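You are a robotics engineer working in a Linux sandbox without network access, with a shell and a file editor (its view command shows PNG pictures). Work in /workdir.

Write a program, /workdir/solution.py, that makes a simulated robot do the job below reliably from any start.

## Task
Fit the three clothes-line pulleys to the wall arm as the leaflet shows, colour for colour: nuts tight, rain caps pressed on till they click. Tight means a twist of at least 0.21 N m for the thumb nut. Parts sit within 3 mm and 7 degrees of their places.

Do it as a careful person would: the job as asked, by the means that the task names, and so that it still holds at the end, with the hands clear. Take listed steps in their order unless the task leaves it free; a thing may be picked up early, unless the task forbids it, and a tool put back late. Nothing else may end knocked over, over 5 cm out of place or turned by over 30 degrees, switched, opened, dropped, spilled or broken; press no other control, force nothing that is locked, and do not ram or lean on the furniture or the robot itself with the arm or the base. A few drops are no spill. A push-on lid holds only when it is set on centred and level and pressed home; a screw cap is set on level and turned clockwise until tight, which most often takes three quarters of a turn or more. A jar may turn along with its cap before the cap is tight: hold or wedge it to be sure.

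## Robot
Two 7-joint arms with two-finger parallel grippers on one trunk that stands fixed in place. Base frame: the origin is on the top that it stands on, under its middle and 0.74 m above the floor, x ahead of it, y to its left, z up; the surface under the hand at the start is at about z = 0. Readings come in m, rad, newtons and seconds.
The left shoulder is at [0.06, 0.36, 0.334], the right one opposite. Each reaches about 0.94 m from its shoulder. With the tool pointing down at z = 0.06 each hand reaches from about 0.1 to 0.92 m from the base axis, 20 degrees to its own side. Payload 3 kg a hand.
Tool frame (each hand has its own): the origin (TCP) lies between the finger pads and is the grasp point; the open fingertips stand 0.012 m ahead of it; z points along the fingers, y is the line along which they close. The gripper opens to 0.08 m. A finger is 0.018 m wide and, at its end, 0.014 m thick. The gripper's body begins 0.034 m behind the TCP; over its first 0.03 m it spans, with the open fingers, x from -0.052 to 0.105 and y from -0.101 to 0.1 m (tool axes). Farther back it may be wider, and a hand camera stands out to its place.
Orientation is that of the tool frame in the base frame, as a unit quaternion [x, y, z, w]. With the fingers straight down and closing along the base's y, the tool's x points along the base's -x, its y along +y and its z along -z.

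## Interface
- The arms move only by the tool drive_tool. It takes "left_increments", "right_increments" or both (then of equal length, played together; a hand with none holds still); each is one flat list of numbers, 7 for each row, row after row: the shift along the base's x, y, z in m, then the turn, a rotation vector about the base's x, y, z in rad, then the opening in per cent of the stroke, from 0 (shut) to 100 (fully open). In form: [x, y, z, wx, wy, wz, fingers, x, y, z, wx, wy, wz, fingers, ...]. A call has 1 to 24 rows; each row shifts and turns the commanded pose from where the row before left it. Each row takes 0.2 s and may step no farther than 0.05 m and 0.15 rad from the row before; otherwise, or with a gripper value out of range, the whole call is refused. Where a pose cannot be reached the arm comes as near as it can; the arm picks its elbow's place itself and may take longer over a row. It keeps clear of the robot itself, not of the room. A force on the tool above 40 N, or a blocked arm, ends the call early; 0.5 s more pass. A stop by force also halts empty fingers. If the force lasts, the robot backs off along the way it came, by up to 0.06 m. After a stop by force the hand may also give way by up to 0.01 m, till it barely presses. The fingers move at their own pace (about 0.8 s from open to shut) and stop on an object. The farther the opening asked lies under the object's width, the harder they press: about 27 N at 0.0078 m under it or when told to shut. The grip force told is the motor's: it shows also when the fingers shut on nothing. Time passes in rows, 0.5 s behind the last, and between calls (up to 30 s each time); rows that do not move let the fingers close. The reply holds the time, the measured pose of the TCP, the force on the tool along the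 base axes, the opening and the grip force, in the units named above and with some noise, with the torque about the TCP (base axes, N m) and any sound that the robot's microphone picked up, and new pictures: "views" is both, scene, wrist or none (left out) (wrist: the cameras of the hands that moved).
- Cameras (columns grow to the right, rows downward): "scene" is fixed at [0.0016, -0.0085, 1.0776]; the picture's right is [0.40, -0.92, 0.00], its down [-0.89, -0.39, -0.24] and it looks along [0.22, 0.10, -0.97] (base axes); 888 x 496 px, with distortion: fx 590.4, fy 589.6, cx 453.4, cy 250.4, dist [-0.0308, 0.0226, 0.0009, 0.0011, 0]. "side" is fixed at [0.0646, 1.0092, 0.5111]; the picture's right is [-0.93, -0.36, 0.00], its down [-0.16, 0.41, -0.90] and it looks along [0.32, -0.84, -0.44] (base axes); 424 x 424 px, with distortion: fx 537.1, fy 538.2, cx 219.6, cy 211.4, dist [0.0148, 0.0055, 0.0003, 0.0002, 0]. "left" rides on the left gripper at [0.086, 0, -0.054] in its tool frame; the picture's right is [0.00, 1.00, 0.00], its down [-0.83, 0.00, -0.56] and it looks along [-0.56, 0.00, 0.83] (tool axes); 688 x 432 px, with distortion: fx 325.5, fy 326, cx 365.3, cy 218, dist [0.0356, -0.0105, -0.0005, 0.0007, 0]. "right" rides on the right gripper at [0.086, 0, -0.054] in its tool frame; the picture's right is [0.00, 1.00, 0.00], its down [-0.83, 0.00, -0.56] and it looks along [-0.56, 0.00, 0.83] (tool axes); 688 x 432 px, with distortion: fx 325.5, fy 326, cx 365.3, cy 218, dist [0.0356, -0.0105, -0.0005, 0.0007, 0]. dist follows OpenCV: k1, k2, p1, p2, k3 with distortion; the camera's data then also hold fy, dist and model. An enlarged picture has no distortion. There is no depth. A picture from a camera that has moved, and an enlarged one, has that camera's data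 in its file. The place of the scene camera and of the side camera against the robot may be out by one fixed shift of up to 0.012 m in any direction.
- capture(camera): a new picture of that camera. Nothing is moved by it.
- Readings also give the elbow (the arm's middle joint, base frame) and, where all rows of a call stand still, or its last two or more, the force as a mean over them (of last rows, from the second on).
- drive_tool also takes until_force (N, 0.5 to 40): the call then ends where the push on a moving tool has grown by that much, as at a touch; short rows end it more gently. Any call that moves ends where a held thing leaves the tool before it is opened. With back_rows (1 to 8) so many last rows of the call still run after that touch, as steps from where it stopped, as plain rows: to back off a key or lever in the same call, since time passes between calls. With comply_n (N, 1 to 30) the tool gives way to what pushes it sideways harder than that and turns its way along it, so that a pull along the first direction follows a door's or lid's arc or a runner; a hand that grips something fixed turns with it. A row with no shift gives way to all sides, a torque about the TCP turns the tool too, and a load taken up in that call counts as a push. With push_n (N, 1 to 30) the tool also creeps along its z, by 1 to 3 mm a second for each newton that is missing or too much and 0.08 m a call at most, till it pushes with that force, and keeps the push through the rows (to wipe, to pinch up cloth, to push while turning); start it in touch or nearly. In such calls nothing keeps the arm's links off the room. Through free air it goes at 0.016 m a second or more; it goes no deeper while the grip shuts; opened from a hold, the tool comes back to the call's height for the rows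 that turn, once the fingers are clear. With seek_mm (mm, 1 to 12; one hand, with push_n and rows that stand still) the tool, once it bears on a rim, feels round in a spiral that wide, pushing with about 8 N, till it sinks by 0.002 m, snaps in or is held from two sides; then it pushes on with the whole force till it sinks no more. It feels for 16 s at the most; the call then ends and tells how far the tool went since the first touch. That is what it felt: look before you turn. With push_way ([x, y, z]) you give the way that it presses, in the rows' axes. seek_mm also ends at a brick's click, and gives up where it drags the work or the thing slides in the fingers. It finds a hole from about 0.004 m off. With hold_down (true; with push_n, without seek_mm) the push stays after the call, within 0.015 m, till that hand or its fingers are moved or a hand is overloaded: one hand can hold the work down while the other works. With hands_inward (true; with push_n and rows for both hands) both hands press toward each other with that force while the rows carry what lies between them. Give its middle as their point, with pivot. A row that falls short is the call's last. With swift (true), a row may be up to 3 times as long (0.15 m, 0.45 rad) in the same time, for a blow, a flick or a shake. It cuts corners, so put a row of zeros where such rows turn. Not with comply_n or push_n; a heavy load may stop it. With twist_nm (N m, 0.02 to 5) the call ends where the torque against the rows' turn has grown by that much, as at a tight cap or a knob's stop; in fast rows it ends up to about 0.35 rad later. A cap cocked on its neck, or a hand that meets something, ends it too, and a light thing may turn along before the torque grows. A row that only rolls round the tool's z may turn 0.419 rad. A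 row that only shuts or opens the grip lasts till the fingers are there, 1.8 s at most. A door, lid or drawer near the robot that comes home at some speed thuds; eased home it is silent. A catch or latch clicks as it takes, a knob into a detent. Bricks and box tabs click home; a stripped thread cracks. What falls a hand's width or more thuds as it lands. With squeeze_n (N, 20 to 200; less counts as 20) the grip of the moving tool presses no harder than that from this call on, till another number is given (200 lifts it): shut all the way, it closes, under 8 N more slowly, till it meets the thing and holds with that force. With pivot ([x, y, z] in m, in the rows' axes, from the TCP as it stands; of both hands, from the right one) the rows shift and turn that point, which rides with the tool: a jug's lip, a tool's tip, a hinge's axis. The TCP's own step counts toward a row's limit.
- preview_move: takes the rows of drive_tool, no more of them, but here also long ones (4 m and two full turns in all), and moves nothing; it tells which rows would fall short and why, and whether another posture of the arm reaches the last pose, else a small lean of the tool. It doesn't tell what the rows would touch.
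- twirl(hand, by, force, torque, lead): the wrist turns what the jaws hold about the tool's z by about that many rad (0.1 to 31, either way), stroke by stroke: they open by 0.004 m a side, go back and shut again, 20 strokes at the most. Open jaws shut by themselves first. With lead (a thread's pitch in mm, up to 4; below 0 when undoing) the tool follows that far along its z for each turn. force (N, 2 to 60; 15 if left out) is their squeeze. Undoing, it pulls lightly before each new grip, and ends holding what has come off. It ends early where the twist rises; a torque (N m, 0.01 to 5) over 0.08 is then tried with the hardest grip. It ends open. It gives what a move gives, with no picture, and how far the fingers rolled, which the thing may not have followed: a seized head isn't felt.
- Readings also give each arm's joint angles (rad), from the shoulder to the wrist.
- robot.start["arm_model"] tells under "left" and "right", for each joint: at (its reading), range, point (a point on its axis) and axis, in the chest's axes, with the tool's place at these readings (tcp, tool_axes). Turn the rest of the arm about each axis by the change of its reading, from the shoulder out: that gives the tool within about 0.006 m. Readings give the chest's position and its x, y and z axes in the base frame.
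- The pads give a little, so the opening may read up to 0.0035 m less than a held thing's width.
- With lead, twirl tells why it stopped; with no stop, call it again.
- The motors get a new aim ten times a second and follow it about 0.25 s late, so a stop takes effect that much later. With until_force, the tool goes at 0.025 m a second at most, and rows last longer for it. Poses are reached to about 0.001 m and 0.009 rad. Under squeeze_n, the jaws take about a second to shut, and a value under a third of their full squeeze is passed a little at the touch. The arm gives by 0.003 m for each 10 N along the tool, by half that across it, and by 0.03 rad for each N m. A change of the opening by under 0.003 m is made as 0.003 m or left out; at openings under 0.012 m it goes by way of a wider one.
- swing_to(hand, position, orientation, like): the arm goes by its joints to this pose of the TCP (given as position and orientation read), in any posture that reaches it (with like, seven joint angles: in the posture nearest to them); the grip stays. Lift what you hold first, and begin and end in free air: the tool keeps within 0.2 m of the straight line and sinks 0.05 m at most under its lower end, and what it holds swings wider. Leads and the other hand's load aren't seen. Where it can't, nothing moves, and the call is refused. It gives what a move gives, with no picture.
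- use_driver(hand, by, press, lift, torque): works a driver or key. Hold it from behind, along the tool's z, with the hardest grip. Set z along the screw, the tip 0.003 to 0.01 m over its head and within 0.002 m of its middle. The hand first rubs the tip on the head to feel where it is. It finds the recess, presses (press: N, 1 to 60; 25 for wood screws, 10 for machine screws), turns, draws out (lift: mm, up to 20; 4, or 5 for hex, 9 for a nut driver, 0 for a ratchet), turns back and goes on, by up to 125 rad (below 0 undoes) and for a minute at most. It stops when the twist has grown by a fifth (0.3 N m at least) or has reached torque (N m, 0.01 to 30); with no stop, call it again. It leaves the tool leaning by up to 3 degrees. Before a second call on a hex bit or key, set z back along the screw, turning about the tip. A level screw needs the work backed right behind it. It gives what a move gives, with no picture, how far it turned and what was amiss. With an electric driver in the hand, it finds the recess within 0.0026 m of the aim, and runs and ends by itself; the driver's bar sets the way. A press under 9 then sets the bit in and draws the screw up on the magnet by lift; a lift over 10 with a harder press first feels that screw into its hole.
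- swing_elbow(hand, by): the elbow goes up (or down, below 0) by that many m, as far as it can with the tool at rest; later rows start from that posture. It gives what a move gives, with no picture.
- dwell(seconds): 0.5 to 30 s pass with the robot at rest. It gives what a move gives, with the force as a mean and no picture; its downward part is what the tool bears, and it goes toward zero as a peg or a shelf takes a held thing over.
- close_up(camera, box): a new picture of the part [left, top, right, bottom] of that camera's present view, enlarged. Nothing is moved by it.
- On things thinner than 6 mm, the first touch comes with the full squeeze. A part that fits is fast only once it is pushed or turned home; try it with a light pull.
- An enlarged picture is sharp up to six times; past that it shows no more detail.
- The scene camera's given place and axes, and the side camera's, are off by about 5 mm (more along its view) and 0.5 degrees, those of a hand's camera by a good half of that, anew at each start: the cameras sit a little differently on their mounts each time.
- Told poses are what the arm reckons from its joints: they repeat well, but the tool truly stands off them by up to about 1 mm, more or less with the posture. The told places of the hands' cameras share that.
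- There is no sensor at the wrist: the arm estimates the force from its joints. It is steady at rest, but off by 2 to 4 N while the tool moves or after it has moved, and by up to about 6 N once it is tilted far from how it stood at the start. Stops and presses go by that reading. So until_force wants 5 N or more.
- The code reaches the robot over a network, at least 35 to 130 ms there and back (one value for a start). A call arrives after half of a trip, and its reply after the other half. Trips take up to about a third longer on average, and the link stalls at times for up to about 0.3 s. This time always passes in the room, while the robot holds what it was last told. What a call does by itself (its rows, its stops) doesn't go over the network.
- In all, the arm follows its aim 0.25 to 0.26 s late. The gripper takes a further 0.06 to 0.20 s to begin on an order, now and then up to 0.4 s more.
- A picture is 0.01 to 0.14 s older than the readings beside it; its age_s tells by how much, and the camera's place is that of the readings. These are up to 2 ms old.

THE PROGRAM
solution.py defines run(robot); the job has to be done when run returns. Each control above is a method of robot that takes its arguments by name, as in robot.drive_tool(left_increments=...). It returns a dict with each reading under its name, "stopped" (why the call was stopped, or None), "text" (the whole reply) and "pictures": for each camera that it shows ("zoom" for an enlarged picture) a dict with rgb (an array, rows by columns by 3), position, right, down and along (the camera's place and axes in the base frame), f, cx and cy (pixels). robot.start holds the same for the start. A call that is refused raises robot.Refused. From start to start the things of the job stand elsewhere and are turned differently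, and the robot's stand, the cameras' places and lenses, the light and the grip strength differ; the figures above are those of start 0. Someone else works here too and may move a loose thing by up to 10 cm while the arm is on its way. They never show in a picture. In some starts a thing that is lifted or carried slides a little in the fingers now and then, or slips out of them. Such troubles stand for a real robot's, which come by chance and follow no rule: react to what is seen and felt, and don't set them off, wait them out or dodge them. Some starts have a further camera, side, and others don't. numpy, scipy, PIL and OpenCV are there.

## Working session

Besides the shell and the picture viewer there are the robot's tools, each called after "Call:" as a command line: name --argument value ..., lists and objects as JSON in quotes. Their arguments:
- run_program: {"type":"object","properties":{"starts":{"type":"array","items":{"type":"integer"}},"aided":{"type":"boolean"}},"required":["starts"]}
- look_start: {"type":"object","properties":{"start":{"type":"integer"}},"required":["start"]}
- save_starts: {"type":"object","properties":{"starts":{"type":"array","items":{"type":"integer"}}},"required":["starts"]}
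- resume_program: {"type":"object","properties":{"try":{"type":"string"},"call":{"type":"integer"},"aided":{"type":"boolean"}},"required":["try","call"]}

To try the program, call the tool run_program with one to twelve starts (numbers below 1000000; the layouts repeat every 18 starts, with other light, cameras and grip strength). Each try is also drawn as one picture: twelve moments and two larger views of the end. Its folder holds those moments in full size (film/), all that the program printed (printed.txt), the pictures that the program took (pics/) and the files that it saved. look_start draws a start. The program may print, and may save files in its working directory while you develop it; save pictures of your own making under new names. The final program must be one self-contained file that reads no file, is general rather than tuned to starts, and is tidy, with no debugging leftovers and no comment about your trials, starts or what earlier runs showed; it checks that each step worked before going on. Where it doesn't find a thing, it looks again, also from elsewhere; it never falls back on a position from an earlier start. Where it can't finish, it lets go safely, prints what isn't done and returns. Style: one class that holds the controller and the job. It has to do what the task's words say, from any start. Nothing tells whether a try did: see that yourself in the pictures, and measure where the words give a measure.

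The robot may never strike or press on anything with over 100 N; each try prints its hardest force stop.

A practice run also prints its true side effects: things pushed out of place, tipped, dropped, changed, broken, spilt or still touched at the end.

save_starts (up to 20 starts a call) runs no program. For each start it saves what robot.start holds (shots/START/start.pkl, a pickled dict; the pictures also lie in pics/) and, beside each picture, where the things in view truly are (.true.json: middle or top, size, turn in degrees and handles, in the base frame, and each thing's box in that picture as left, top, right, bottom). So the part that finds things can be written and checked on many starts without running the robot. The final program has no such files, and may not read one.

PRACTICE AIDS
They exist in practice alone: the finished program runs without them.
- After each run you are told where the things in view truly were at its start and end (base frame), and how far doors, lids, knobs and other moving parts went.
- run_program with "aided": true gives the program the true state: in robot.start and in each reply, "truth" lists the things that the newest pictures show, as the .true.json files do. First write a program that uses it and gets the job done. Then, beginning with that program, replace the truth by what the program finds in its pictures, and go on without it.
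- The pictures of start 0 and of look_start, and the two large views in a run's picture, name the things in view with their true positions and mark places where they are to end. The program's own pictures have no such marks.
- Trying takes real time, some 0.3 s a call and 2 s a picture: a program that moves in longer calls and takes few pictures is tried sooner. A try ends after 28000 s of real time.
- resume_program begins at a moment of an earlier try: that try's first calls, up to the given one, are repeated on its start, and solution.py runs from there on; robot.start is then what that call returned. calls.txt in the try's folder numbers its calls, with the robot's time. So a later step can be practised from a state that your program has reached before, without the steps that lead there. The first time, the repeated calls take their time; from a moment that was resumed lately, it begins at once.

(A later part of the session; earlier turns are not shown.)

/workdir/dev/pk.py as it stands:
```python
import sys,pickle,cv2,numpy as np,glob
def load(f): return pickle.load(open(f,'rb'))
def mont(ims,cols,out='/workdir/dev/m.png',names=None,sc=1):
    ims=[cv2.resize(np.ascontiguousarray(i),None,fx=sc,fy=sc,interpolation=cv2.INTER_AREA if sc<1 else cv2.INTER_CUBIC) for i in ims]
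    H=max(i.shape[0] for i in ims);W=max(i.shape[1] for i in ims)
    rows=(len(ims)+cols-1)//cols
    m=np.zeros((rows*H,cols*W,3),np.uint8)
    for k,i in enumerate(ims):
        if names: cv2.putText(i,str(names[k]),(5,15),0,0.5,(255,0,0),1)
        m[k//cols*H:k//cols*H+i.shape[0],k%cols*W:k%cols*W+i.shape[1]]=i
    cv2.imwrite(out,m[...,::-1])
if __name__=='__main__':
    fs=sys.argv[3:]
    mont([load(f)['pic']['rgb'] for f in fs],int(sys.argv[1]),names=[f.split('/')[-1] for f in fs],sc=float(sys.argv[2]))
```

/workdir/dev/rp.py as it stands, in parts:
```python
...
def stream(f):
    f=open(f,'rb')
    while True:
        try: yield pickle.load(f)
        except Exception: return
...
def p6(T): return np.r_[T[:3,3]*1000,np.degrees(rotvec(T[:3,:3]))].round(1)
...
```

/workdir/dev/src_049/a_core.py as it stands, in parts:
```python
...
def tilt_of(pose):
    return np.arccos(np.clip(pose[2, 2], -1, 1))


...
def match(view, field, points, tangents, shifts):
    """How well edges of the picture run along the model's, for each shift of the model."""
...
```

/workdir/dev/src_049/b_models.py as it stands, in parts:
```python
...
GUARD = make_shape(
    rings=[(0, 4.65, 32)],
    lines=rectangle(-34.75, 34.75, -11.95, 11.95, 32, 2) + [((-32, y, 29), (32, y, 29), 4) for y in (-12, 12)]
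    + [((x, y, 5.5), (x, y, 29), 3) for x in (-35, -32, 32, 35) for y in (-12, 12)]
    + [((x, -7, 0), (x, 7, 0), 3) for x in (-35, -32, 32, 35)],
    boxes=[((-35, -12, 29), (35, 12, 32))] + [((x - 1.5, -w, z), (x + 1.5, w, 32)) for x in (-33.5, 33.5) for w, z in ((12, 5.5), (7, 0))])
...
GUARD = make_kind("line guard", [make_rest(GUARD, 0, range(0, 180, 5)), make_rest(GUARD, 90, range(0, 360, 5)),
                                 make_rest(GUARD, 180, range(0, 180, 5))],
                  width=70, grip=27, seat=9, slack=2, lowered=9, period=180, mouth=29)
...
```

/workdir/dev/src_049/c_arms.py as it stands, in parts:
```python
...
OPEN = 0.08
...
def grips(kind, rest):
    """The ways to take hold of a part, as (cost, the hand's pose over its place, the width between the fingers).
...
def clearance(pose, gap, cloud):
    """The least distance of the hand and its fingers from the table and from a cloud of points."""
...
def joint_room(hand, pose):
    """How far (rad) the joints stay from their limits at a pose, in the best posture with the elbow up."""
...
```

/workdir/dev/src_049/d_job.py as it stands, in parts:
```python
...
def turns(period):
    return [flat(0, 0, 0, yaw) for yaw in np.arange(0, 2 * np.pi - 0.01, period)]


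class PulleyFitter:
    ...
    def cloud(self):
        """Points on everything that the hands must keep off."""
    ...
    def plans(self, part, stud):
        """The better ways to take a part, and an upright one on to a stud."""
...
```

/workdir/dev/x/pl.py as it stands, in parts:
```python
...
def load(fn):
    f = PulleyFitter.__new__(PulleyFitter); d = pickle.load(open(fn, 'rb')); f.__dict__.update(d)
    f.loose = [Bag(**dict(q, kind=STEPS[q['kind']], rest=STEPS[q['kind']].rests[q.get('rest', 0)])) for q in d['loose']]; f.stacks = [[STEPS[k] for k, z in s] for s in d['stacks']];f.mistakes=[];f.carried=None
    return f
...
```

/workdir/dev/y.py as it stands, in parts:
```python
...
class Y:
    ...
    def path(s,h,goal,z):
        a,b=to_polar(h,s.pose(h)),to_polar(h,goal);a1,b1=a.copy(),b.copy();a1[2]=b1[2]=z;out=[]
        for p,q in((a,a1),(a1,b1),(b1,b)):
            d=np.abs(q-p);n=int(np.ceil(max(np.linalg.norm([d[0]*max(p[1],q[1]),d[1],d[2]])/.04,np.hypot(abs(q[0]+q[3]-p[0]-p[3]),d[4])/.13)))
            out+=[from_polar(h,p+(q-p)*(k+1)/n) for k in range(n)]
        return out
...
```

```bash
cd /workdir; cat src/b_models.py; cat dev/x/pl.py; cat dev/hook.py
```

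```text
# ---------------------------------------------------------------- the things of the job (mm)

ROOM_FREEDOM = [0.01, 0.01, 4 * MM, 0.004, 0.004, 0.1]
LEVEL_FREEDOM = [4 * MM, 4 * MM, 2 * MM, 1e-4, 1e-4, 0.1]
STUDS = np.array([-100, 0, 100])
BEAM_TOP, STUD_TOP, TRAY_FLOOR = 14 * MM, 68.3 * MM, 4 * MM
WALL_ARM = make_shape(
    rings=[(x, 3, 68.3) for x in STUDS],
    lines=[edge for x in STUDS for s in (-33.5, 33.5) for edge in rectangle(x + s - 2.25, x + s + 2.25, -7.65, 7.65, 14, 2)]
    + [((-195, y, 14), (155, y, 14), 7) for y in (-20, 20)] + [((155, -20, 14), (155, 20, 14), 4)]
    + rectangle(-205, -200, -60, 60, 60, 6),
    walls=[(x, 4, 14, 67.3) for x in STUDS],
    boxes=[((-200, -20, 0), (155, 20, 14)), ((-205, -60, 0), (-200, 60, 60)),
           *[((-200, -2, 14), (-200 + 11 * k, 2, 64 - 10 * k)) for k in (1, 2, 3, 4)]])
TRAY = make_shape(
    lines=[((-128, y, 14), (128, y, 14), 8) for y in (-93.5, -90, 90, 93.5)]
    + [((x, -77, 14), (x, 77, 14), 6) for x in (-144.5, -141, 141, 144.5)],
    boxes=[((x - 3, -93.5, 0), (x + 3, 93.5, 14)) for x in (-141.5, 141.5)]
    + [((-144.5, y - 3, 0), (144.5, y + 3, 14)) for y in (-90.5, 90.5)])
BUSH_RINGS = [(0, 13, 0), (0, 13, 4), (0, 6.8, 24), (0, 4.25, 24)]
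BUSH_WALLS = [(0, 13, 0, 4), (0, 7.5, 4, 23.2), (0, 6.8, 23, 24)]
BUSH = make_shape(rings=BUSH_RINGS, walls=BUSH_WALLS)
LYING_BUSH = make_shape(rings=BUSH_RINGS[:3], walls=BUSH_WALLS, step=3)
PULLEY = make_shape(rings=[(0, 29, 0), (0, 29, 18), (0, 9, 18)], walls=[(0, 29, z, z + 4.5) for z in (0, 4.5, 9, 13.5)])
GUARD = make_shape(
    rings=[(0, 4.65, 32)],
    lines=rectangle(-34.75, 34.75, -11.95, 11.95, 32, 2) + [((-32, y, 29), (32, y, 29), 4) for y in (-12, 12)]
    + [((x, y, 5.5), (x, y, 29), 3) for x in (-35, -32, 32, 35) for y in (-12, 12)]
    + [((x, -7, 0), (x, 7, 0), 3) for x in (-35, -32, 32, 35)],
    boxes=[((-35, -12, 29), (35, 12, 32))] + [((x - 1.5, -w, z), (x + 1.5, w, 32)) for x in (-33.5, 33.5) for w, z in ((12, 5.5), (7, 0))])
NUT_CORNERS = 15 * spin(2, np.radians(np.arange(15, 400, 30)))[:, :2, 0]
NUT = make_shape(rings=[(0, 5, 14)], lines=[((*a, z), (*b, z), 2) for a, b in zip(NUT_CORNERS, NUT_CORNERS[1:]) for z in (4, 14)],
                 walls=[(0, 14.55, 4, 9), (0, 14.55, 9, 14), (0, 9, 0, 4)])
CAP_WALLS = [(0, 8, 0, 14), (0, 5.5, 14, 15.8), (0, 3, 15, 17)]
CAP_DOME = [(x, 0, 4.8 + np.sqrt(149 - x * x)) for x in np.linspace(-8, 8, 6)]
CAP = make_shape(rings=[(0, 8, 0), (0, 8, 14)], walls=CAP_WALLS)
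LYING_CAP = make_shape(rings=[(0, 8, 0)], lines=zip(CAP_DOME, CAP_DOME[1:]), walls=CAP_WALLS[:1])


class Kind(Bag):
    __eq__, __hash__ = object.__eq__, object.__hash__


def make_rest(shape, tilt, yaws):
    """A way to stand or lie, tilted about the part's x: its pose over a level place on the floor,
    and the turns in which it has to be looked for."""
    axes = spin(0, np.radians(tilt))
    points = skin(shape) @ axes.T
    pose = frame((0, -points[:, 1].mean() * abs(axes[2, 1]), -points[:, 2].min()), axes)
    freedom = (np.reshape(LEVEL_FREEDOM, (2, 3)) @ np.abs(axes)).ravel() + (0, 0, 0, 0.03 if tilt else 0, 0, 0)
    return Bag(shape=shape, pose=pose, yaws=np.radians(yaws), upset=tilt > 0, on_side=0 < tilt < 180, freedom=freedom)


def make_kind(name, rests, width, grip, seat, slack, lowered, period, mouth=0):
    """A kind of part: its width between the fingers, how far above its foot it is gripped, where its
    foot is when it is home, how much higher it may then seem, how low the fingers take it, the turn
    (degrees) that leaves it looking the same, and how far above its foot its hole begins."""
    points = skin(rests[0].shape)
    return Kind(name=name, shape=rests[0].shape, skin=points, height=points[:, 2].max(), rests=rests,
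                width=width * MM, grip=grip * MM, seat=seat * MM, slack=slack * MM, lowered=lowered * MM,
                period=np.radians(period), mouth=mouth * MM)


BUSH = make_kind("axle bush", [make_rest(BUSH, 0, [0]), make_rest(LYING_BUSH, 103, range(0, 360, 10))],
                 width=15, grip=18.5, seat=14, slack=1.7, lowered=14, period=15)
PULLEY = make_kind("pulley", [make_rest(PULLEY, 0, [0])],
                   width=58, grip=10, seat=18, slack=0.3, lowered=26, period=15)
GUARD = make_kind("line guard", [make_rest(GUARD, 0, range(0, 180, 5)), make_rest(GUARD, 90, range(0, 360, 5)),
                                 make_rest(GUARD, 180, range(0, 180, 5))],
                  width=70, grip=27, seat=9, slack=2, lowered=9, period=180, mouth=29)
NUT = make_kind("thumb nut", [make_rest(NUT, 0, [0, 10, 20])],
                width=29, grip=10.5, seat=41, slack=2.5, lowered=48, period=30)
CAP = make_kind("rain cap", [make_rest(CAP, 0, [0]), make_rest(LYING_CAP, 90, range(0, 360, 10))],
                width=16, grip=11.5, seat=59.5, slack=3, lowered=59.5, period=15)
STEPS = [BUSH, PULLEY, GUARD, NUT, CAP]
PITCH = 1.25 * MM
WALL_ARM_SKIN, TRAY_SKIN, TRAY_HALF = skin(WALL_ARM), skin(TRAY), (0.141, 0.09)
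SHEET_CORNERS = [(0, -212, 1), (0, 212, 1), (152, 212, 264), (152, -212, 264)]
LEAFLET = make_shape(lines=[(SHEET_CORNERS[i - 1], SHEET_CORNERS[i], 8) for i in range(4)])
COLOURS = ("red", "green", "blue")


def on_sheet(across, up):
    """Points on the leaflet, in its frame, from mm across it and up its slope."""
    return np.stack(np.broadcast_arrays(up * 0.5, across, up * 0.866 + 1), -1) * MM


PLAN_PANEL = on_sheet(np.arange(-208, -96, 0.4), np.arange(25, 110, 0.4)[:, None])
SHEET_SKIN = on_sheet(np.linspace(-215, 215, 30), np.linspace(0, 308, 22)[:, None]).reshape(-1, 3)


def colour_of(view, kind, pose):
    """A pulley's colour, from its upper face; other parts are all alike."""
    if kind is not PULLEY:
        return None
    face = carry(pose, spin(2, np.arange(24) * np.pi / 12) @ (0.019, 0, 0.018))
    pixels = project(view, face[in_sight(view, face)] if in_sight(view, face).any() else face)
    return COLOURS[np.median(sample(view.rgb, pixels[None])[0], 0).argmax()]


def read_plan(view, leaflet):
    """The pulleys' colours, from the wall plate on, in the leaflet's view from above; None if unclear."""
    panel = cv2.GaussianBlur(sample(view.rgb, project(view, carry(leaflet, PLAN_PANEL))).astype(np.float32), (0, 0), 1) + 1
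    panel /= cv2.blur(cv2.morphologyEx(panel, cv2.MORPH_CLOSE, np.ones((61, 15))), (15, 15))
    ink = cv2.morphologyEx(np.uint8(panel.min(2) < 0.75), cv2.MORPH_CLOSE, np.ones((21, 1)))
    ink = cv2.morphologyEx(ink, cv2.MORPH_OPEN, np.ones((11, 11)))
    count, labels, stats, _ = cv2.connectedComponentsWithStats(ink)
    if count < 2:
        return None
    drawing = 1 + stats[1:, cv2.CC_STAT_AREA].argmax()
    left, _, width, height, _ = stats[drawing]
    places = []
    for channel in range(3):
        lead = (panel[..., channel] - np.delete(panel, channel, 2).max(2)) * (labels == drawing)
        columns = np.nonzero(lead > max(0.04, 0.6 * lead.max()))[1]
        if len(columns) < 20:
            return None
        places.append((np.median(columns) - left) / width)
    spacing = np.diff(np.sort(places))
    if width < 3 * height or spacing.min() < 0.18 or spacing.max() > 0.38:
        return None
    towards_tip = np.sign(np.mean(places) - 0.5)  # the pulleys sit nearer to the tip than to the plate
    return [COLOURS[i] for i in np.argsort(towards_tip * np.array(places))]
import sys;sys.path.insert(0,'/workdir/dev')
from rp import *
def load(fn):
    f = PulleyFitter.__new__(PulleyFitter); d = pickle.load(open(fn, 'rb')); f.__dict__.update(d)
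    f.loose = [Bag(**dict(q, kind=STEPS[q['kind']], rest=STEPS[q['kind']].rests[q.get('rest', 0)])) for q in d['loose']]; f.stacks = [[STEPS[k] for k, z in s] for s in d['stacks']];f.mistakes=[];f.carried=None
    return f
if __name__=='__main__':
  f=load(sorted(glob.glob('/workdir/runs/047_start6566/state_*'),key=os.path.getmtime)[0]);cloud=f.cloud()
  for part in f.loose:
    if part.kind is BUSH:
        kind,rest=part.kind,part.rest;print(p6(part.place),f.plans(part,2))
        for hand in SIDE:
          for lean in np.radians([50,40,30,20,10,0]):
            pad = carry(rest.pose, kind.grip * UP);pad[2] = max(pad[2], 8.5 * MM * np.cos(lean) + 9 * MM * abs(np.sin(lean)) + 1.5 * MM)
            g=part.place@pose_at(pad, PAD, -np.pi / 2, lean)
            print(hand,round(np.degrees(lean)),(to_polar(hand,g)*[57.3,1000,1000,57.3,57.3]).round(),'room %.2f %.2f'%(joint_room(hand,g),joint_room(hand,raised(g))),'clear %.1f'%(clearance(g,.027,cloud)*1000))


# ======== dev hook (not part of the final program) ========
import os as _os, pickle as _pk, time as _tm, traceback as _tb
np.set_printoptions(precision=2, suppress=True, linewidth=200)
_LOG = []; _T0 = _tm.time()
_SELF = []
def _log(*a):
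    if _LOG: print(*a, file=_LOG[0]); _LOG[0].flush()
def _p6(T): return np.r_[T[:3, 3] * 1000, np.degrees(rotvec(T[:3, :3]))].round(1)
def _fmt(x):
    if isinstance(x, np.ndarray) and x.shape == (4, 4): return str(_p6(x))
    if isinstance(x, Kind): return x.name
    if isinstance(x, Bag) and hasattr(x, 'grasp'): return 'plan(%s %s %s stud %d polar %s)' % (x.hand, x.part.kind.name, x.part.colour, x.stud, (to_polar(x.hand, x.grasp) * [57.3, 1000, 1000, 57.3, 57.3]).round())
    if isinstance(x, Bag): return '.'
    if isinstance(x, (list, tuple)): return '(' + ', '.join(map(_fmt, x[:6])) + ')'
    if isinstance(x, float): return '%.4f' % x
    return str(x)[:90]
class _Proxy:
    def __init__(s, r):
        s.r = r; s.start = r.start; s.Refused = r.Refused; s.n = 0; s.k = 0; s.truth = None
        s.f = None if 'replay' in type(r).__dict__ else open('rec.pkl', 'wb'); s.save('start', {}, r.start)
    def save(s, name, kw, rep):
        if s.f:
            d = dict(rep); d['pictures'] = {k: {a: (b if a != 'rgb' else cv2.imencode('.jpg', b, [1, 97, cv2.IMWRITE_JPEG_SAMPLING_FACTOR, cv2.IMWRITE_JPEG_SAMPLING_FACTOR_444])[1] if False else None) for a, b in v.items()} for k, v in rep.get('pictures', {}).items()}
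            _pk.dump((s.n, name, kw, d), s.f); s.f.flush()
    def __getattr__(s, name):
        def call(**kw):
            try: rep = getattr(s.r, name)(**kw)
            except s.Refused as e:
                s.n += 1; _log('   #%d REFUSED' % s.n, name, e); raise
            s.n += 1; s.save(name, kw, rep)
            s.k += len(rep.get('pictures', {}))
            if rep.get('truth'): s.truth = rep['truth']
            if name == 'drive_tool':
                h = 'left' if 'left_increments' in kw else 'right'; inc = np.reshape(kw[h + '_increments'], (-1, 7))
                _log('   #%d t%.0f %s n%d d%s w%.2f g%.0f' % (s.n, rep['time'], h[0], len(inc), (inc[:, :3].sum(0) * 1000).round(1), inc[:, 5].sum(), inc[-1, 6]), {k: v for k, v in kw.items() if 'incr' not in k} or '',
                     '->', (np.array(rep[h + '_position']) * 1000).round(1), 'F', rep[h + '_contact_force'], 'Tz', rep[h + '_wrist_torque'][2], 'gap %.1f' % (rep[h + '_finger_gap'] * 1000), rep[h + '_gripper_force'],
                     (rep['stopped'] or '')[:110], [l for l in rep['text'].splitlines() if l.startswith('heard')] or '')
            elif name == 'preview_move': _log('   #%d preview' % s.n, rep['text'][:200])
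            else: _log('   #%d' % s.n, name, kw.get('box', ''), 'P%d' % s.k, (rep.get('stopped') or '')[:200])
            return rep
        return call
def _wrap(name):
    f = getattr(PulleyFitter, name)
    def g(self, *a, **k):
        if name in ('choose', 'make_fast') and _LF and not _os.path.exists('state_%d.pkl' % _PX[0].n): _pk.dump(dict({a: b for a, b in self.__dict__.items() if a not in ('robot', 'readings', 'loose', 'stacks', 'mistakes', 'carried') and not callable(b)}, readings={a: b for a, b in self.readings.items() if a != 'pictures'}, loose=[dict(p.__dict__, kind=STEPS.index(p.kind), rest=[r is p.rest for r in p.kind.rests].index(True)) for p in self.loose], stacks=[[(STEPS.index(k), 0) for k in s] for s in self.stacks], lens={h: (v.rgb.shape, v.lens) for h, v in self.lens.items()}), open('state_%d.pkl' % _PX[0].n, 'wb'))
        _log('>', name, _fmt(a), '[%.0f/%.0f]' % (_tm.time() - _T0, _tm.process_time())); r = f(self, *a, **k)
        if r is not None: _log('<', name, _fmt(r))
        if name == 'scan': _log('  loose', [(p.kind.name.split()[-1], p.colour or '', *(p.place[:2, 3] * 1000).round().astype(int).tolist(), int(np.degrees(tilt_of(p.pose))), '?' * int(p.doubtful)) for p in self.loose])
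        return r
    setattr(PulleyFitter, name, g)
for _n in dir(PulleyFitter):
    if _n in 'find_arm read_leaflet calibrate scan choose pick put line_up measure_held see_on_stud put_again press screw_down make_fast search_for fit_parts let_go twist_held set_down thread_on untwist withdraw'.split(): _wrap(_n)
_locate0 = locate
def locate(shape, poses, views, half, step, *a, **k):
    r = _locate0(shape, poses, views, half, step, *a, **k)
    import sys
    who = sys._getframe(1).f_code.co_name
    if who != 'candidates':
        _log('     locate', who, _p6(r[0]), 'share %.2f' % r[1], 'L%d' % _dump(who, shape, poses, views, half, step, a, k, r))
    return r
_NL = [0]; _LF = []
def _dump(who, shape, poses, views, half, step, a, k, r):
    _NL[0] += 1
    if _LF:
        _pk.dump(dict(i=_NL[0], who=who, shape=shape, poses=poses, views=[dict(k=v.k, pose=v.pose, screens=v.screens, meta=v.meta) for v in views], half=half, step=step, a=a, kw=k, r=r, truth=_PX[0].truth, n=_PX[0].n), _LF[0]); _LF[0].flush()
    return _NL[0]
_PX = []
_make_view0 = make_view
def make_view(picture, *a):
    v = _make_view0(picture, *a); v.k = _PX[0].k if _PX else -1; v.meta = {a: b for a, b in picture.items() if a != 'rgb'}
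    return v
_spot0 = PulleyFitter.spot_parts
def _spot(self, view, middle, half):
    _dump('spot_parts', None, middle, [view], half, 0, (), {}, None); return _spot0(self, view, middle, half)
PulleyFitter.spot_parts = _spot
def run(robot):
    _LOG[:] = [open(getattr(robot, 'logname', None) if 'replay' in type(robot).__dict__ else 'log.txt', 'w')]
    p = _Proxy(robot); _PX[:] = [p]; _LF[:] = [open('loc.pkl', 'wb')]
    try:
        if 'STATE' in globals():
            f = PulleyFitter.__new__(PulleyFitter); d = _pk.load(open(STATE, 'rb')); f.__dict__.update(d); f.robot = p
            f.loose = [Bag(**dict(q, kind=STEPS[q['kind']], rest=STEPS[q['kind']].rests[q.get('rest', 0)], place=q.get('place', q['pose']))) for q in d['loose']]; f.stacks = [[STEPS[k] for k, z in s] for s in d['stacks']]
            f.mistakes, f.carried, f.begun, f.unclear, f.clicked = [], None, d.get('begun'), d.get('unclear', []), d.get('clicked', False); f.mount = {h: frame(m[:3, 3], turned(rotvec(m[:3, :3]))) for h, m in f.mount.items()}; f.tool = {h: frame(m[:3, 3], turned(rotvec(m[:3, :3]))) for h, m in f.tool.items()}; d['aim'] = {h: frame(m[:3, 3], turned(rotvec(m[:3, :3]))) for h, m in d['aim'].items()}
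            f.lens = {h: Bag(rgb=np.zeros(v[0], np.uint8), lens=v[1]) for h, v in d['lens'].items()}; f.survey = lambda: None; f.aim = d.get('aim', dict(f.tool))
        else: f = PulleyFitter(p)
        globals().get('experiment', PulleyFitter.run)(f)
    except Exception:
        _log(_tb.format_exc()); print(_tb.format_exc().splitlines()[-1][:200])
```

```bash
cd /workdir; ls runs/049_start20000/ | head -50; cat runs/049_start20000/printed.txt; grep -n -v "^   #" runs/049_start20000/log.txt | tail -50 | cut -c1-260
```

```text
calls.txt
film
film.png
loc.pkl
log.txt
pics
printed.txt
rec.pkl
solution.py
state_127.pkl
state_141.pkl
state_155.pkl
state_174.pkl
state_186.pkl
state_194.pkl
state_209.pkl
state_212.pkl
state_215.pkl
state_218.pkl
state_221.pkl
state_225.pkl
state_228.pkl
state_231.pkl
state_30.pkl
state_46.pkl
state_49.pkl
state_63.pkl
state_66.pkl
state_80.pkl
state_83.pkl
state_97.pkl
Trying again: the line guard is not where it was
Not finished: no line guard can be found and reached
Stud 1 still lacks: thumb nut, rain cap
Stud 2 still lacks: line guard, thumb nut, rain cap
Stud 3 still lacks: line guard, thumb nut, rain cap
377:> withdraw () [885/39]
378:> let_go (right) [885/39]
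380:> untwist (right) [887/39]
381:> fit_parts (7) [887/39]
382:> scan (right, 0.4238, -0.0839) [887/39]
386:  loose [('guard', '', 226, -102, 0, ''), ('nut', '', 238, -161, 0, ''), ('cap', '', 244, -215, 0, ''), ('guard', '', 325, -93, 0, ''), ('guard', '', 414, -98, 90, ''), ('nut', '', 422, -145, 0, ''), ('nut', '', 331, -153, 0, ''), ('cap', '', 336, -207, 0,
387:> choose (line guard, (., ., ., ., ., .), (0, 1, 2)) [907/48]
389:< choose plan(right line guard None stud 0 polar [ 57. 307.  34.  38.  10.])
390:> pick (plan(right line guard None stud 0 polar [ 57. 307.  34.  38.  10.])) [916/49]
393:     locate pick [ 224.9 -101.1    3.    -0.     0.  -174.7] share 0.77 L61
397:> put (right, 0) [933/49]
398:> line_up (right, 0) [933/49]
401:> measure_held (., right, line guard, [ -4.7  -0.   30.1 122.  122.   10.7]) [946/49]
402:     locate look_for [341.  241.1  85.3  -0.6   0.   91.5] share 0.80 L62
403:< measure_held [ -6.1  -0.1  30.4 121.8 122.2  11.3]
405:     locate measure_arm [344.  142.1  -1.2   0.   -0.  -88.4] share 0.65 L63
406:< line_up [ 340.9  242.    29.5    2.7 -169.7   -0.2]
407:> thread_on (right, line guard, [ 340.9  242.    29.5    2.7 -169.7   -0.2]) [948/50]
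412:< thread_on True
413:> let_go (right) [973/50]
416:> make_fast (line guard, 0) [979/50]
417:> see_on_stud (right, line guard, 0) [979/50]
421:     locate measure_arm [344.2 142.1  -1.4   0.    0.  -88.4] share 0.60 L64
422:     locate see_on_stud [341.6 241.7   7.5   0.8  -0.2 -87.9] share 0.90 L65
423:< see_on_stud [0.3 0.2 9.  0.6 0.4 0.5]
424:< make_fast True
425:> fit_parts (8) [983/51]
426:> choose (line guard, (., ., ., ., ., .), (1, 2)) [983/51]
427:> search_for (line guard, (1, 2)) [984/52]
428:> scan (right, 0.3200, -0.1700) [984/52]
432:  loose [('guard', '', 325, -93, 0, ''), ('nut', '', 330, -153, 0, ''), ('nut', '', 238, -162, 0, ''), ('nut', '', 422, -145, 0, ''), ('cap', '', 335, -207, 0, ''), ('cap', '', 426, -199, 0, ''), ('cap', '', 243, -215, 0, ''), ('guard', '', 410, -98, 90, '
433:> choose (line guard, (., ., ., ., ., .), (1, 2)) [1007/61]
434:> scan (right, 0.3200, -0.3300) [1008/61]
438:  loose [('guard', '', 325, -93, 0, ''), ('nut', '', 330, -153, 0, ''), ('nut', '', 238, -162, 0, ''), ('nut', '', 422, -145, 0, ''), ('guard', '', 410, -98, 90, '?'), ('cap', '', 334, -207, 0, ''), ('cap', '', 426, -199, 0, ''), ('cap', '', 243, -216, 0, 
439:> choose (line guard, (., ., ., ., ., .), (1, 2)) [1032/68]
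440:> scan (right, 0.3200, 0.0000) [1032/69]
444:  loose [('nut', '', 330, -153, 0, ''), ('nut', '', 238, -162, 0, ''), ('nut', '', 422, -145, 0, ''), ('cap', '', 334, -207, 0, ''), ('cap', '', 426, -199, 0, ''), ('cap', '', 243, -216, 0, ''), ('guard', '', 325, -93, 0, ''), ('guard', '', 411, -99, 90, '
445:> choose (line guard, (., ., ., ., ., .), (1, 2)) [1058/77]
446:> scan (left, 0.3200, 0.3300) [1058/77]
451:  loose [('nut', '', 330, -153, 0, ''), ('nut', '', 238, -162, 0, ''), ('nut', '', 422, -145, 0, ''), ('cap', '', 334, -207, 0, ''), ('cap', '', 426, -199, 0, ''), ('cap', '', 243, -216, 0, ''), ('guard', '', 325, -93, 0, ''), ('guard', '', 411, -99, 90, '
452:> choose (line guard, (., ., ., ., ., .), (1, 2)) [1083/83]
453:> scan (left, 0.3200, 0.1200) [1083/84]
457:  loose [('nut', '', 330, -153, 0, ''), ('nut', '', 238, -162, 0, ''), ('nut', '', 422, -145, 0, ''), ('cap', '', 334, -207, 0, ''), ('cap', '', 426, -199, 0, ''), ('cap', '', 243, -216, 0, ''), ('guard', '', 325, -93, 0, ''), ('guard', '', 411, -99, 90, '
458:> choose (line guard, (., ., ., ., ., .), (1, 2)) [1103/90]
459:> scan (left, 0.3200, 0.5200) [1103/91]
463:  loose [('nut', '', 330, -153, 0, ''), ('nut', '', 238, -162, 0, ''), ('nut', '', 422, -145, 0, ''), ('cap', '', 334, -207, 0, ''), ('cap', '', 426, -199, 0, ''), ('cap', '', 243, -216, 0, ''), ('guard', '', 325, -93, 0, ''), ('guard', '', 411, -99, 90, '
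464:> choose (line guard, (., ., ., ., ., .), (1, 2)) [1123/97]
465:> withdraw () [1123/98]
466:> let_go (left) [1123/98]
468:> untwist (left) [1130/98]
```

```bash
cd /workdir; ls runs/049_start20000/pics | tail -30; grep -n "close_up\|capture" runs/049_start20000/log.txt | tail -24; sed -n 350,386p runs/049_start20000/log.txt | cut -c1-230; cat dev/rp.py | head -60
```

```text
238_right.json
238_right.png
247_zoom.json
247_zoom.png
248_right.json
248_right.png
250_zoom.json
250_zoom.png
251_zoom.json
251_zoom.png
253_zoom.json
253_zoom.png
254_zoom.json
254_zoom.png
257_zoom.json
257_zoom.png
258_zoom.json
258_zoom.png
262_zoom.json
262_zoom.png
263_zoom.json
263_zoom.png
265_zoom.json
265_zoom.png
266_zoom.json
266_zoom.png
268_zoom.json
268_zoom.png
269_zoom.json
269_zoom.png
347:   #176 close_up [144, 148, 595, 432] P56 
348:   #177 capture  P57 
362:   #185 close_up [142, 75, 609, 368] P58 
363:   #186 capture  P59 
375:   #190 close_up [219, 150, 509, 332] P60 
384:   #193 close_up [214, 57, 518, 249] P61 
385:   #194 close_up [213, 181, 517, 372] P62 
392:   #197 close_up [225, 174, 500, 347] P63 
400:   #202 close_up [184, 169, 543, 394] P64 
404:   #203 capture  P65 
419:   #211 close_up [203, 154, 528, 358] P66 
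420:   #212 capture  P67 
430:   #214 close_up [213, 57, 518, 249] P68 
431:   #215 close_up [214, 181, 517, 372] P69 
436:   #217 close_up [213, 57, 518, 248] P70 
437:   #218 close_up [214, 181, 517, 372] P71 
442:   #220 close_up [213, 57, 518, 248] P72 
443:   #221 close_up [213, 181, 517, 371] P73 
449:   #224 close_up [209, 53, 518, 247] P74 
450:   #225 close_up [211, 179, 517, 371] P75 
455:   #227 close_up [209, 52, 518, 246] P76 
456:   #228 close_up [211, 178, 517, 371] P77 
461:   #230 close_up [209, 52, 519, 246] P78 
462:   #231 close_up [211, 178, 517, 370] P79 
     locate see_on_stud [341.7 142.3  35.2   0.7   1.5 -88.5] share 0.81 L55
< see_on_stud [ 0.5 -1.  36.1 -0.5  1.4  0. ]
> press (pulley, 1, 0.0368) [798/37]
   #178 t315 l n6 d[-0.4  1.6  0. ] w-0.03 g30  -> [341.8 143.2 115.2] F [-2.7, -0.4, 0.1] Tz -0.2 gap 26.6 0.1  
   #179 t318 l n13 d[  0.    0.  -46.2] w0.00 g30 {'until_force': 15} -> [342.  143.2  68.5] F [-1.4, -2.1, 0.1] Tz 0.03 gap 23.7 0.1  
   #180 t323 l n24 d[  0.    0.  -24.8] w0.00 g30 {'until_force': 30} -> [342.9 142.7  47.8] F [-1.9, -0.6, 12.3] Tz 0.15 gap 23.7 0.2  
   #181 t324 l n2 d[ 0.2 -0.1  4.8] w-0.01 g30  -> [342.2 143.   48.9] F [-0.8, 0.0, -0.4] Tz 0.02 gap 23.7 0.0  
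   #182 t327 l n24 d[ -0.2   0.1 -18.8] w0.00 g30 {'until_force': 30} -> [342.4 142.7  48.1] F [-0.6, -0.5, 0.4] Tz 0.05 gap 23.7 0.3 stopped in row 13 (left hand): the force on the tool changed by as much as was asked; the comman
   #183 t329 l n5 d[ 0.   0.  66.9] w0.00 g30  -> [341.5 143.  114.6] F [-1.9, -0.5, -2.5] Tz -0.2 gap 23.7 0.1  
< press True
> see_on_stud (left, pulley, 1) [864/37]
   #184 t330 l n2 d[0. 0. 0.] w0.00 g100  -> [341.6 143.  114.5] F [-1.7, -0.6, -2.6] Tz -0.2 gap 79.7 0.2  
   #185 close_up [142, 75, 609, 368] P58 
   #186 capture  P59 
     locate measure_arm [343.  142.6  -0.4   0.    0.  -88.5] share 0.56 L56
     locate see_on_stud [343.  141.3  17.2   0.2  -0.  -88.4] share 0.93 L57
< see_on_stud [ 0.7 -0.3 18.1  0.1  0.1 -0. ]
< make_fast True
> fit_parts (7) [868/38]
> choose (line guard, (., ., ., ., ., .), (0, 1, 2)) [868/38]
   #187 t336 l n16 d[ 59.9 404.3 215. ] w1.29 g100  -> [401.6 547.3 329.5] F [-0.9, -1.0, -0.2] Tz -0.2 gap 79.7 0.0  
   #188 preview every row is in reach
< choose plan(right line guard None stud 0 polar [ 37. 457.  34.  58.  -0.])
> pick (plan(right line guard None stud 0 polar [ 37. 457.  34.  58.  -0.])) [876/38]
   #189 t341 r n22 d[  21.5  463.1 -255.5] w2.16 g100  -> [422.9 -84.9  74. ] F [-1.4, 1.8, -0.8] Tz 0.07 gap 80.0 0.0  
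   #190 close_up [219, 150, 509, 332] P60 
     locate pick [ 412.3  -84.5    5.6    0.    -0.  -174.9] share 0.16 L58
> withdraw () [885/39]
> let_go (right) [885/39]
   #191 t342 r n4 d[ 0.   0.  40.5] w0.00 g100  -> [422.9 -84.7 114.6] F [-0.7, 2.1, -1.5] Tz -0.04 gap 80.0 0.0  
> untwist (right) [887/39]
> fit_parts (7) [887/39]
> scan (right, 0.4238, -0.0839) [887/39]
   #192 t346 r n16 d[ 41.1   0.  187.1] w-1.66 g100  -> [464.4 -84.6 302.1] F [-1.6, 1.2, -0.7] Tz 0.11 gap 80.0 0.0  
   #193 close_up [214, 57, 518, 249] P61 
   #194 close_up [213, 181, 517, 372] P62 
  loose [('guard', '', 226, -102, 0, ''), ('nut', '', 238, -161, 0, ''), ('cap', '', 244, -215, 0, ''), ('guard', '', 325, -93, 0, ''), ('guard', '', 414, -98, 90, ''), ('nut', '', 422, -145, 0, ''), ('nut', '', 331, -153, 0, ''),
"""tools for recorded runs"""
import sys,pickle,glob,cv2,numpy as np,os
sys.path.insert(0,'/workdir/dev')
from pk import mont
for _f in ('a_core','b_models','c_arms','d_job'): exec(open(f'/workdir/src/{_f}.py').read())
np.set_printoptions(precision=2,suppress=True,linewidth=170)
def rdir(r): return r if os.path.isdir(r) else sorted(glob.glob(f'/workdir/runs/{r}'))[-1]
@functools.lru_cache(None)
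def picfiles(r):
    fs=sorted(glob.glob(rdir(r)+'/pics/*.png'),key=lambda f:int(os.path.basename(f).split('_')[0]));n0=os.path.basename(fs[0]).split('_')[0]
    n=sum(len(d.get('pictures',{})) for i,_,_,d in stream(rdir(r)+'/rec.pkl') if i>0)
    return fs[len(fs)-n:]
def pic(r,k): return np.ascontiguousarray(cv2.imread(picfiles(r)[k-1])[...,::-1])
def stream(f):
    f=open(f,'rb')
    while True:
        try: yield pickle.load(f)
        except Exception: return
def locs(r): return list(stream(rdir(r)+'/loc.pkl'))
def views(r,L):
    o=[]
    for w in L['views']:
        v=make_view(dict(w['meta'],rgb=pic(r,w['k'])));v.pose=w['pose'];v.screens=w['screens'];o.append(v)
    return o
def p6(T): return np.r_[T[:3,3]*1000,np.degrees(rotvec(T[:3,:3]))].round(1)
def bright(im): return np.uint8(255*(im/255)**.7)
def draw(v,shape,pose,im=None,col=(255,0,0),others=()):
    im=bright(v.rgb) if im is None else im
    P,_=visible_outline(v,shape,pose,others)
    if len(P):
      for u in project(v,carry(pose,P)): cv2.circle(im,tuple(int(a) for a in np.round(np.clip(u,-999,9999)*16)),12,col,-1,cv2.LINE_AA,4)
    return im
def others_of(L): return L['a'][1] if len(L['a'])>1 else L['kw'].get('others',())
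if __name__=='__main__':
    r=sys.argv[1];ims=[];names=[];A=None
    for a in sys.argv[2:]:
        if a[0]=='P': ims.append(bright(pic(r,int(a[1:]))));names.append(a)
        elif a[0]=='L':
            A=A or {L['i']:L for L in locs(r)};L=A[int(a[1:])]
            for v in views(r,L): ims.append(draw(v,L['shape'],L['r'][0],others=others_of(L)));names.append('%s %s %.2f'%(a,L['who'],L['r'][1]))
        else: r=a;A=None
    mont(ims,2,names=names,sc=1 if len(ims)<7 else .75)
```

```bash
cd /workdir; python3 dev/rp.py 049_start20000 P60 P61 P62 P68 P69 P72
```

```text
(no output)
```

View /workdir/dev/m.png

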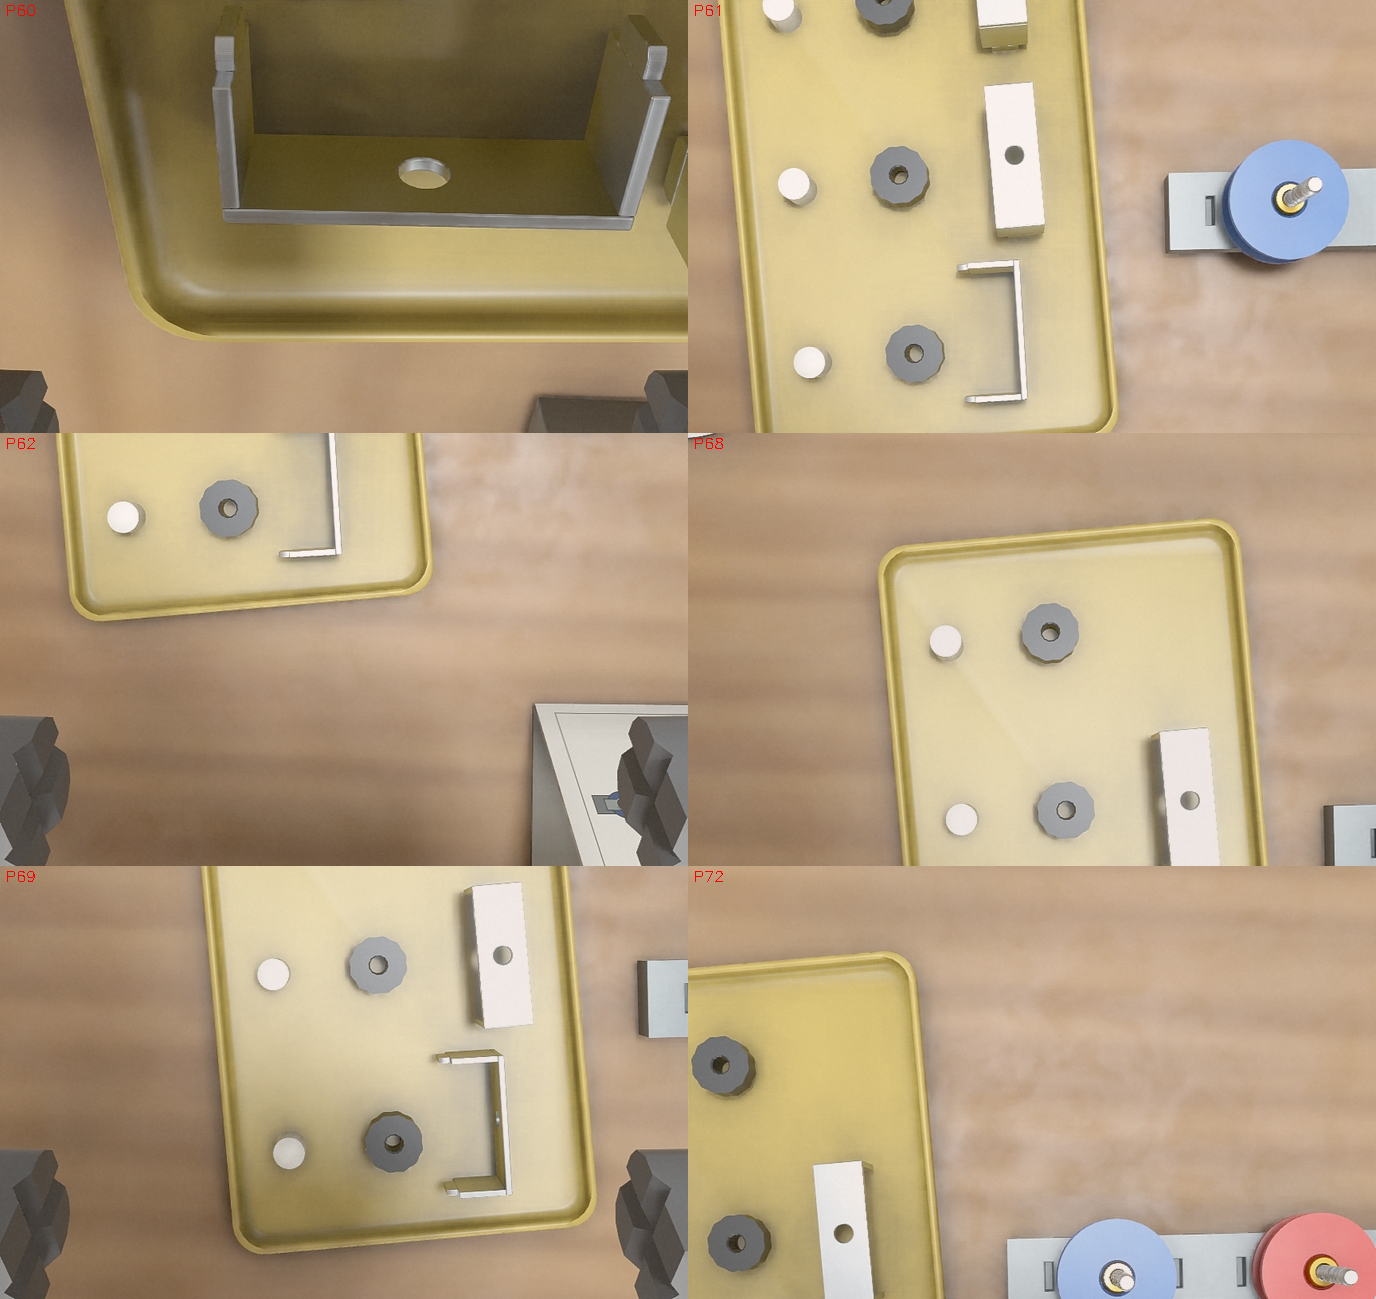

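```bash
cd /workdir; cat > dev/x/c1.py <<'E'
import sys;sys.path.insert(0,'/workdir/dev/x')
from pl import *
f=load('/workdir/runs/049_start20000/state_215.pkl');cloud=f.cloud()
for part in f.loose:
    if part.kind is GUARD:
        print(p6(part.place),round(np.degrees(tilt_of(part.pose))),[(p.hand,round(p.cost,1),p.width,p.stud) for p in f.plans(part,2)])
        best=[]
        for cost,g,w in grips(GUARD,part.rest):
            for t in turns(2*np.pi if part.rest.on_side else np.pi):
                G=part.place@t@g
                if joint_room('right',G)>.045: best.append(clearance(G,min(OPEN,w+.012),cloud)*1000)
        print('  best clearance',max(best))
E
python3 dev/x/c1.py; grep -n "#5[6-9] \|#6[0-3] " runs/049_start20004/log.txt | cut -c1-300;  grep -n "#15[6-9] \|#16[0-2] " runs/049_start20004/log.txt | cut -c1-300; python3 - <<'E'
import sys;sys.path.insert(0,'/workdir/dev')
from rp import *
import collections
c=collections.Counter()
for r in glob.glob('/workdir/runs/049_*'):
    for i,n,k,d in stream(r+'/rec.pkl'):
        if d.get('stopped'):
            import re
            c[re.sub(r'[0-9.]+','N',d['stopped'])[:260]]+=1
for k,v in c.most_common(): print(v,k)
E
```

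```text
[324.6 -93.2   4.    0.    0.    5.2] 0 []
  best clearance -4.534190131519851
[ 410.1  -97.9    4.    -0.    -0.  -176.3] 90 []
  best clearance -4.666069358058418
104:   #56 close_up [202, 183, 528, 388] P24 
108:   #57 capture  P25 
112:   #58 t92 l n2 d[  0.2   0.1 -15.3] w0.00 g0  -> [335.7 143.7  92.3] F [-0.9, 0.3, -2.3] Tz -0.05 gap 14.0 28.5  
113:   #59 t95 l n9 d[ 0.  0. -8.] w0.00 g0 {'until_force': 7} -> [336.  143.2  84.7] F [-2.5, -3.0, 0.2] Tz -0.14 gap 0.0 0.0 stopped in row 9 (left hand): the held thing left the tool; the commanded pose is now the measured one 
114:   #60 t96 l n22 d[  0.   0. -51.] w0.00 g0 {'until_force': 9} -> [336.7 142.4  82.1] F [-1.7, -1.6, 0.9] Tz -0.11 gap 0.0 0.2 stopped in row 4 (left hand): the force on the tool changed by as much as was asked; the commanded pose now li 
117:   #61 t97 l n2 d[0. 0. 0.] w0.00 g12  -> [336.  142.9  82.1] F [-1.6, -0.9, 0.4] Tz -0.18 gap 10.0 0.1  
118:   #62 t98 l n3 d[ 0.   0.  32.9] w0.00 g12  -> [335.4 143.2 115.3] F [-0.6, -2.1, -1.2] Tz -0.31 gap 10.0 0.1  
122:   #63 t101 l n10 d[ 39.3   2.5 187.1] w1.04 g12  -> [375.4 145.7 302.2] F [-0.1, -0.3, 1.4] Tz -0.04 gap 10.0 0.1  
310:   #156 t269 r n10 d[-177.6  226.9  -58.6] w0.56 g30  -> [335.1 245.  114.9] F [-0.4, -0.1, -0.2] Tz -0.01 gap 23.5 0.0  
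311:   #157 t272 r n14 d[  0.    0.  -50.9] w0.00 g30 {'until_force': 15} -> [334.3 245.3  63.7] F [-0.9, 2.1, -1.1] Tz 0.05 gap 23.5 0.0  
312:   #158 t277 r n24 d[  0.    0.  -20.1] w0.00 g30 {'until_force': 30} -> [335.3 247.3  54.1] F [-3.0, -3.4, 18.0] Tz 0.19 gap 23.8 0.5  
313:   #159 t278 r n2 d[0. 0. 1.] w0.00 g30  -> [335.3 247.2  54.1] F [-3.3, -1.5, 15.9] Tz 0.18 gap 23.8 0.0  
314:   #160 t282 r n24 d[ -0.4  -2.4 -25.1] w0.00 g30 {'until_force': 30} -> [335.4 247.1  48.5] F [-0.2, -0.7, 0.3] Tz 0.02 gap 23.5 0.0 stopped in row 18 (right hand): the force on the tool passed its limit at 43 N (the readings are from after th 
315:   #161 t284 r n5 d[ 0.   0.  66.5] w0.00 g30  -> [334.8 247.1 114.3] F [-0.2, 1.6, -2.1] Tz 0.0 gap 23.5 0.1  
318:   #162 t286 r n2 d[0. 0. 0.] w0.00 g100  -> [334.7 247.2 114.2] F [-0.1, 1.7, -2.1] Tz 0.0 gap 80.0 0.1  
85 stopped in row N (left hand): the force on the tool changed by as much as was asked; the commanded pose now lies on the row's line, as far along as the tool got
62 stopped in row N (right hand): the force on the tool changed by as much as was asked; the commanded pose now lies on the row's line, as far along as the tool got
4 stopped in row N (left hand): the held thing left the tool; the commanded pose is now the measured one
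2 stopped in row N (right hand): the force on the tool passed its limit at N N (the readings are from after the stop); the commanded pose is now the measured one
1 stopped in row N (left hand): the force on the tool passed its limit at N N (the readings are from after the stop); the commanded pose is now the measured one
```

```bash
cd /workdir; python3 - <<'E'
import sys;sys.path.insert(0,'/workdir/dev')
from rp import *
import collections,re
c=collections.Counter();ex={}
for r in glob.glob('/workdir/runs/0*'):
    if not os.path.exists(r+'/rec.pkl'): continue
    for i,n,k,d in stream(r+'/rec.pkl'):
        if n=='drive_tool':
            for l in d['text'].splitlines():
                key=re.sub(r'[-0-9.]+','N',l)[:200]
                if re.match(r'(left|right)_|time|chest',key): continue
                c[key]+=1;ex[key]=(r[-16:],i)
for k,v in c.most_common(45): print(v,k,ex[k])
E
```

```text
15621 right joints allow a turn about the tool's z of: [N, N] ('s/049_start20008', 507)
6028 left joints allow a turn about the tool's z of: [N, N] ('s/049_start20008', 174)
2269 stops so far: N, the hardest at N N ('s/049_start20006', 481)
915 head pan, tilt: [N, N] ('runs/027_start53', 108)
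450 stopped in row N (left hand): the force on the tool changed by as much as was asked; the commanded pose now lies on the row's line, as far along as the tool got ('s/049_start20008', 151)
335 stopped in row N (right hand): the force on the tool changed by as much as was asked; the commanded pose now lies on the row's line, as far along as the tool got ('s/049_start20008', 479)
139 heard: snap ('s/049_start20008', 499)
45 left hand out of reach, approached as far as the arm can: row N (row N: the arm would meet the other arm; short by N m and N rad) ('runs/027_start50', 291)
28 the right tool went since the first touch: [N, N, N] ('s/049_start20008', 480)
22 right hand out of reach, approached as far as the arm can: row N (row N: joint N, N at its end (N is at the shoulder); short by N m and N rad) ('runs/027_start50', 160)
12 stopped in row N (right hand): it sank and bears again, or is held from two sides; the commanded pose is now the measured one ('runs/029_start37', 39)
10 right hand out of reach, approached as far as the arm can: row N (row N: the arm is stretched; short by N m and N rad) ('s/041_start12131', 144)
8 stopped in row N (left hand): the held thing left the tool; the commanded pose is now the measured one ('runs/036_start84', 134)
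8 stopped in row N (right hand): the force on the tool passed its limit at N N (the readings are from after the stop); the commanded pose is now the measured one ('ns/046_start4340', 10)
5 stopped in row N (left hand): the force on the tool passed its limit at N N (the readings are from after the stop); the commanded pose is now the measured one ('s/049_start20006', 158)
4 the left tool went since the first touch: [N, N, N] ('ns/041_start4340', 77)
3 stopped in row N (left hand): the force on the tool passed its limit at N N (the readings are from after the stop) (hand on the other arm); the commanded pose is now the measured one ('runs/027_start50', 168)
3 stopped in row N (right hand): the torque grew by the amount asked; the commanded pose is now the measured one ('runs/023_start34', 28)
2 heard: thud ('runs/027_start49', 189)
2 stopped in row N (right hand): the held thing left the tool; the commanded pose is now the measured one ('runs/036_start84', 208)
2 stopped in row N (left hand): it sank and bears again, or is held from two sides; the commanded pose is now the measured one ('ns/041_start4340', 60)
1 stopped in row N (right hand): the force on the tool passed its limit at N N (the readings are from after the stop) (hand on the other arm); the commanded pose is now the measured one ('runs/027_start49', 195)
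```

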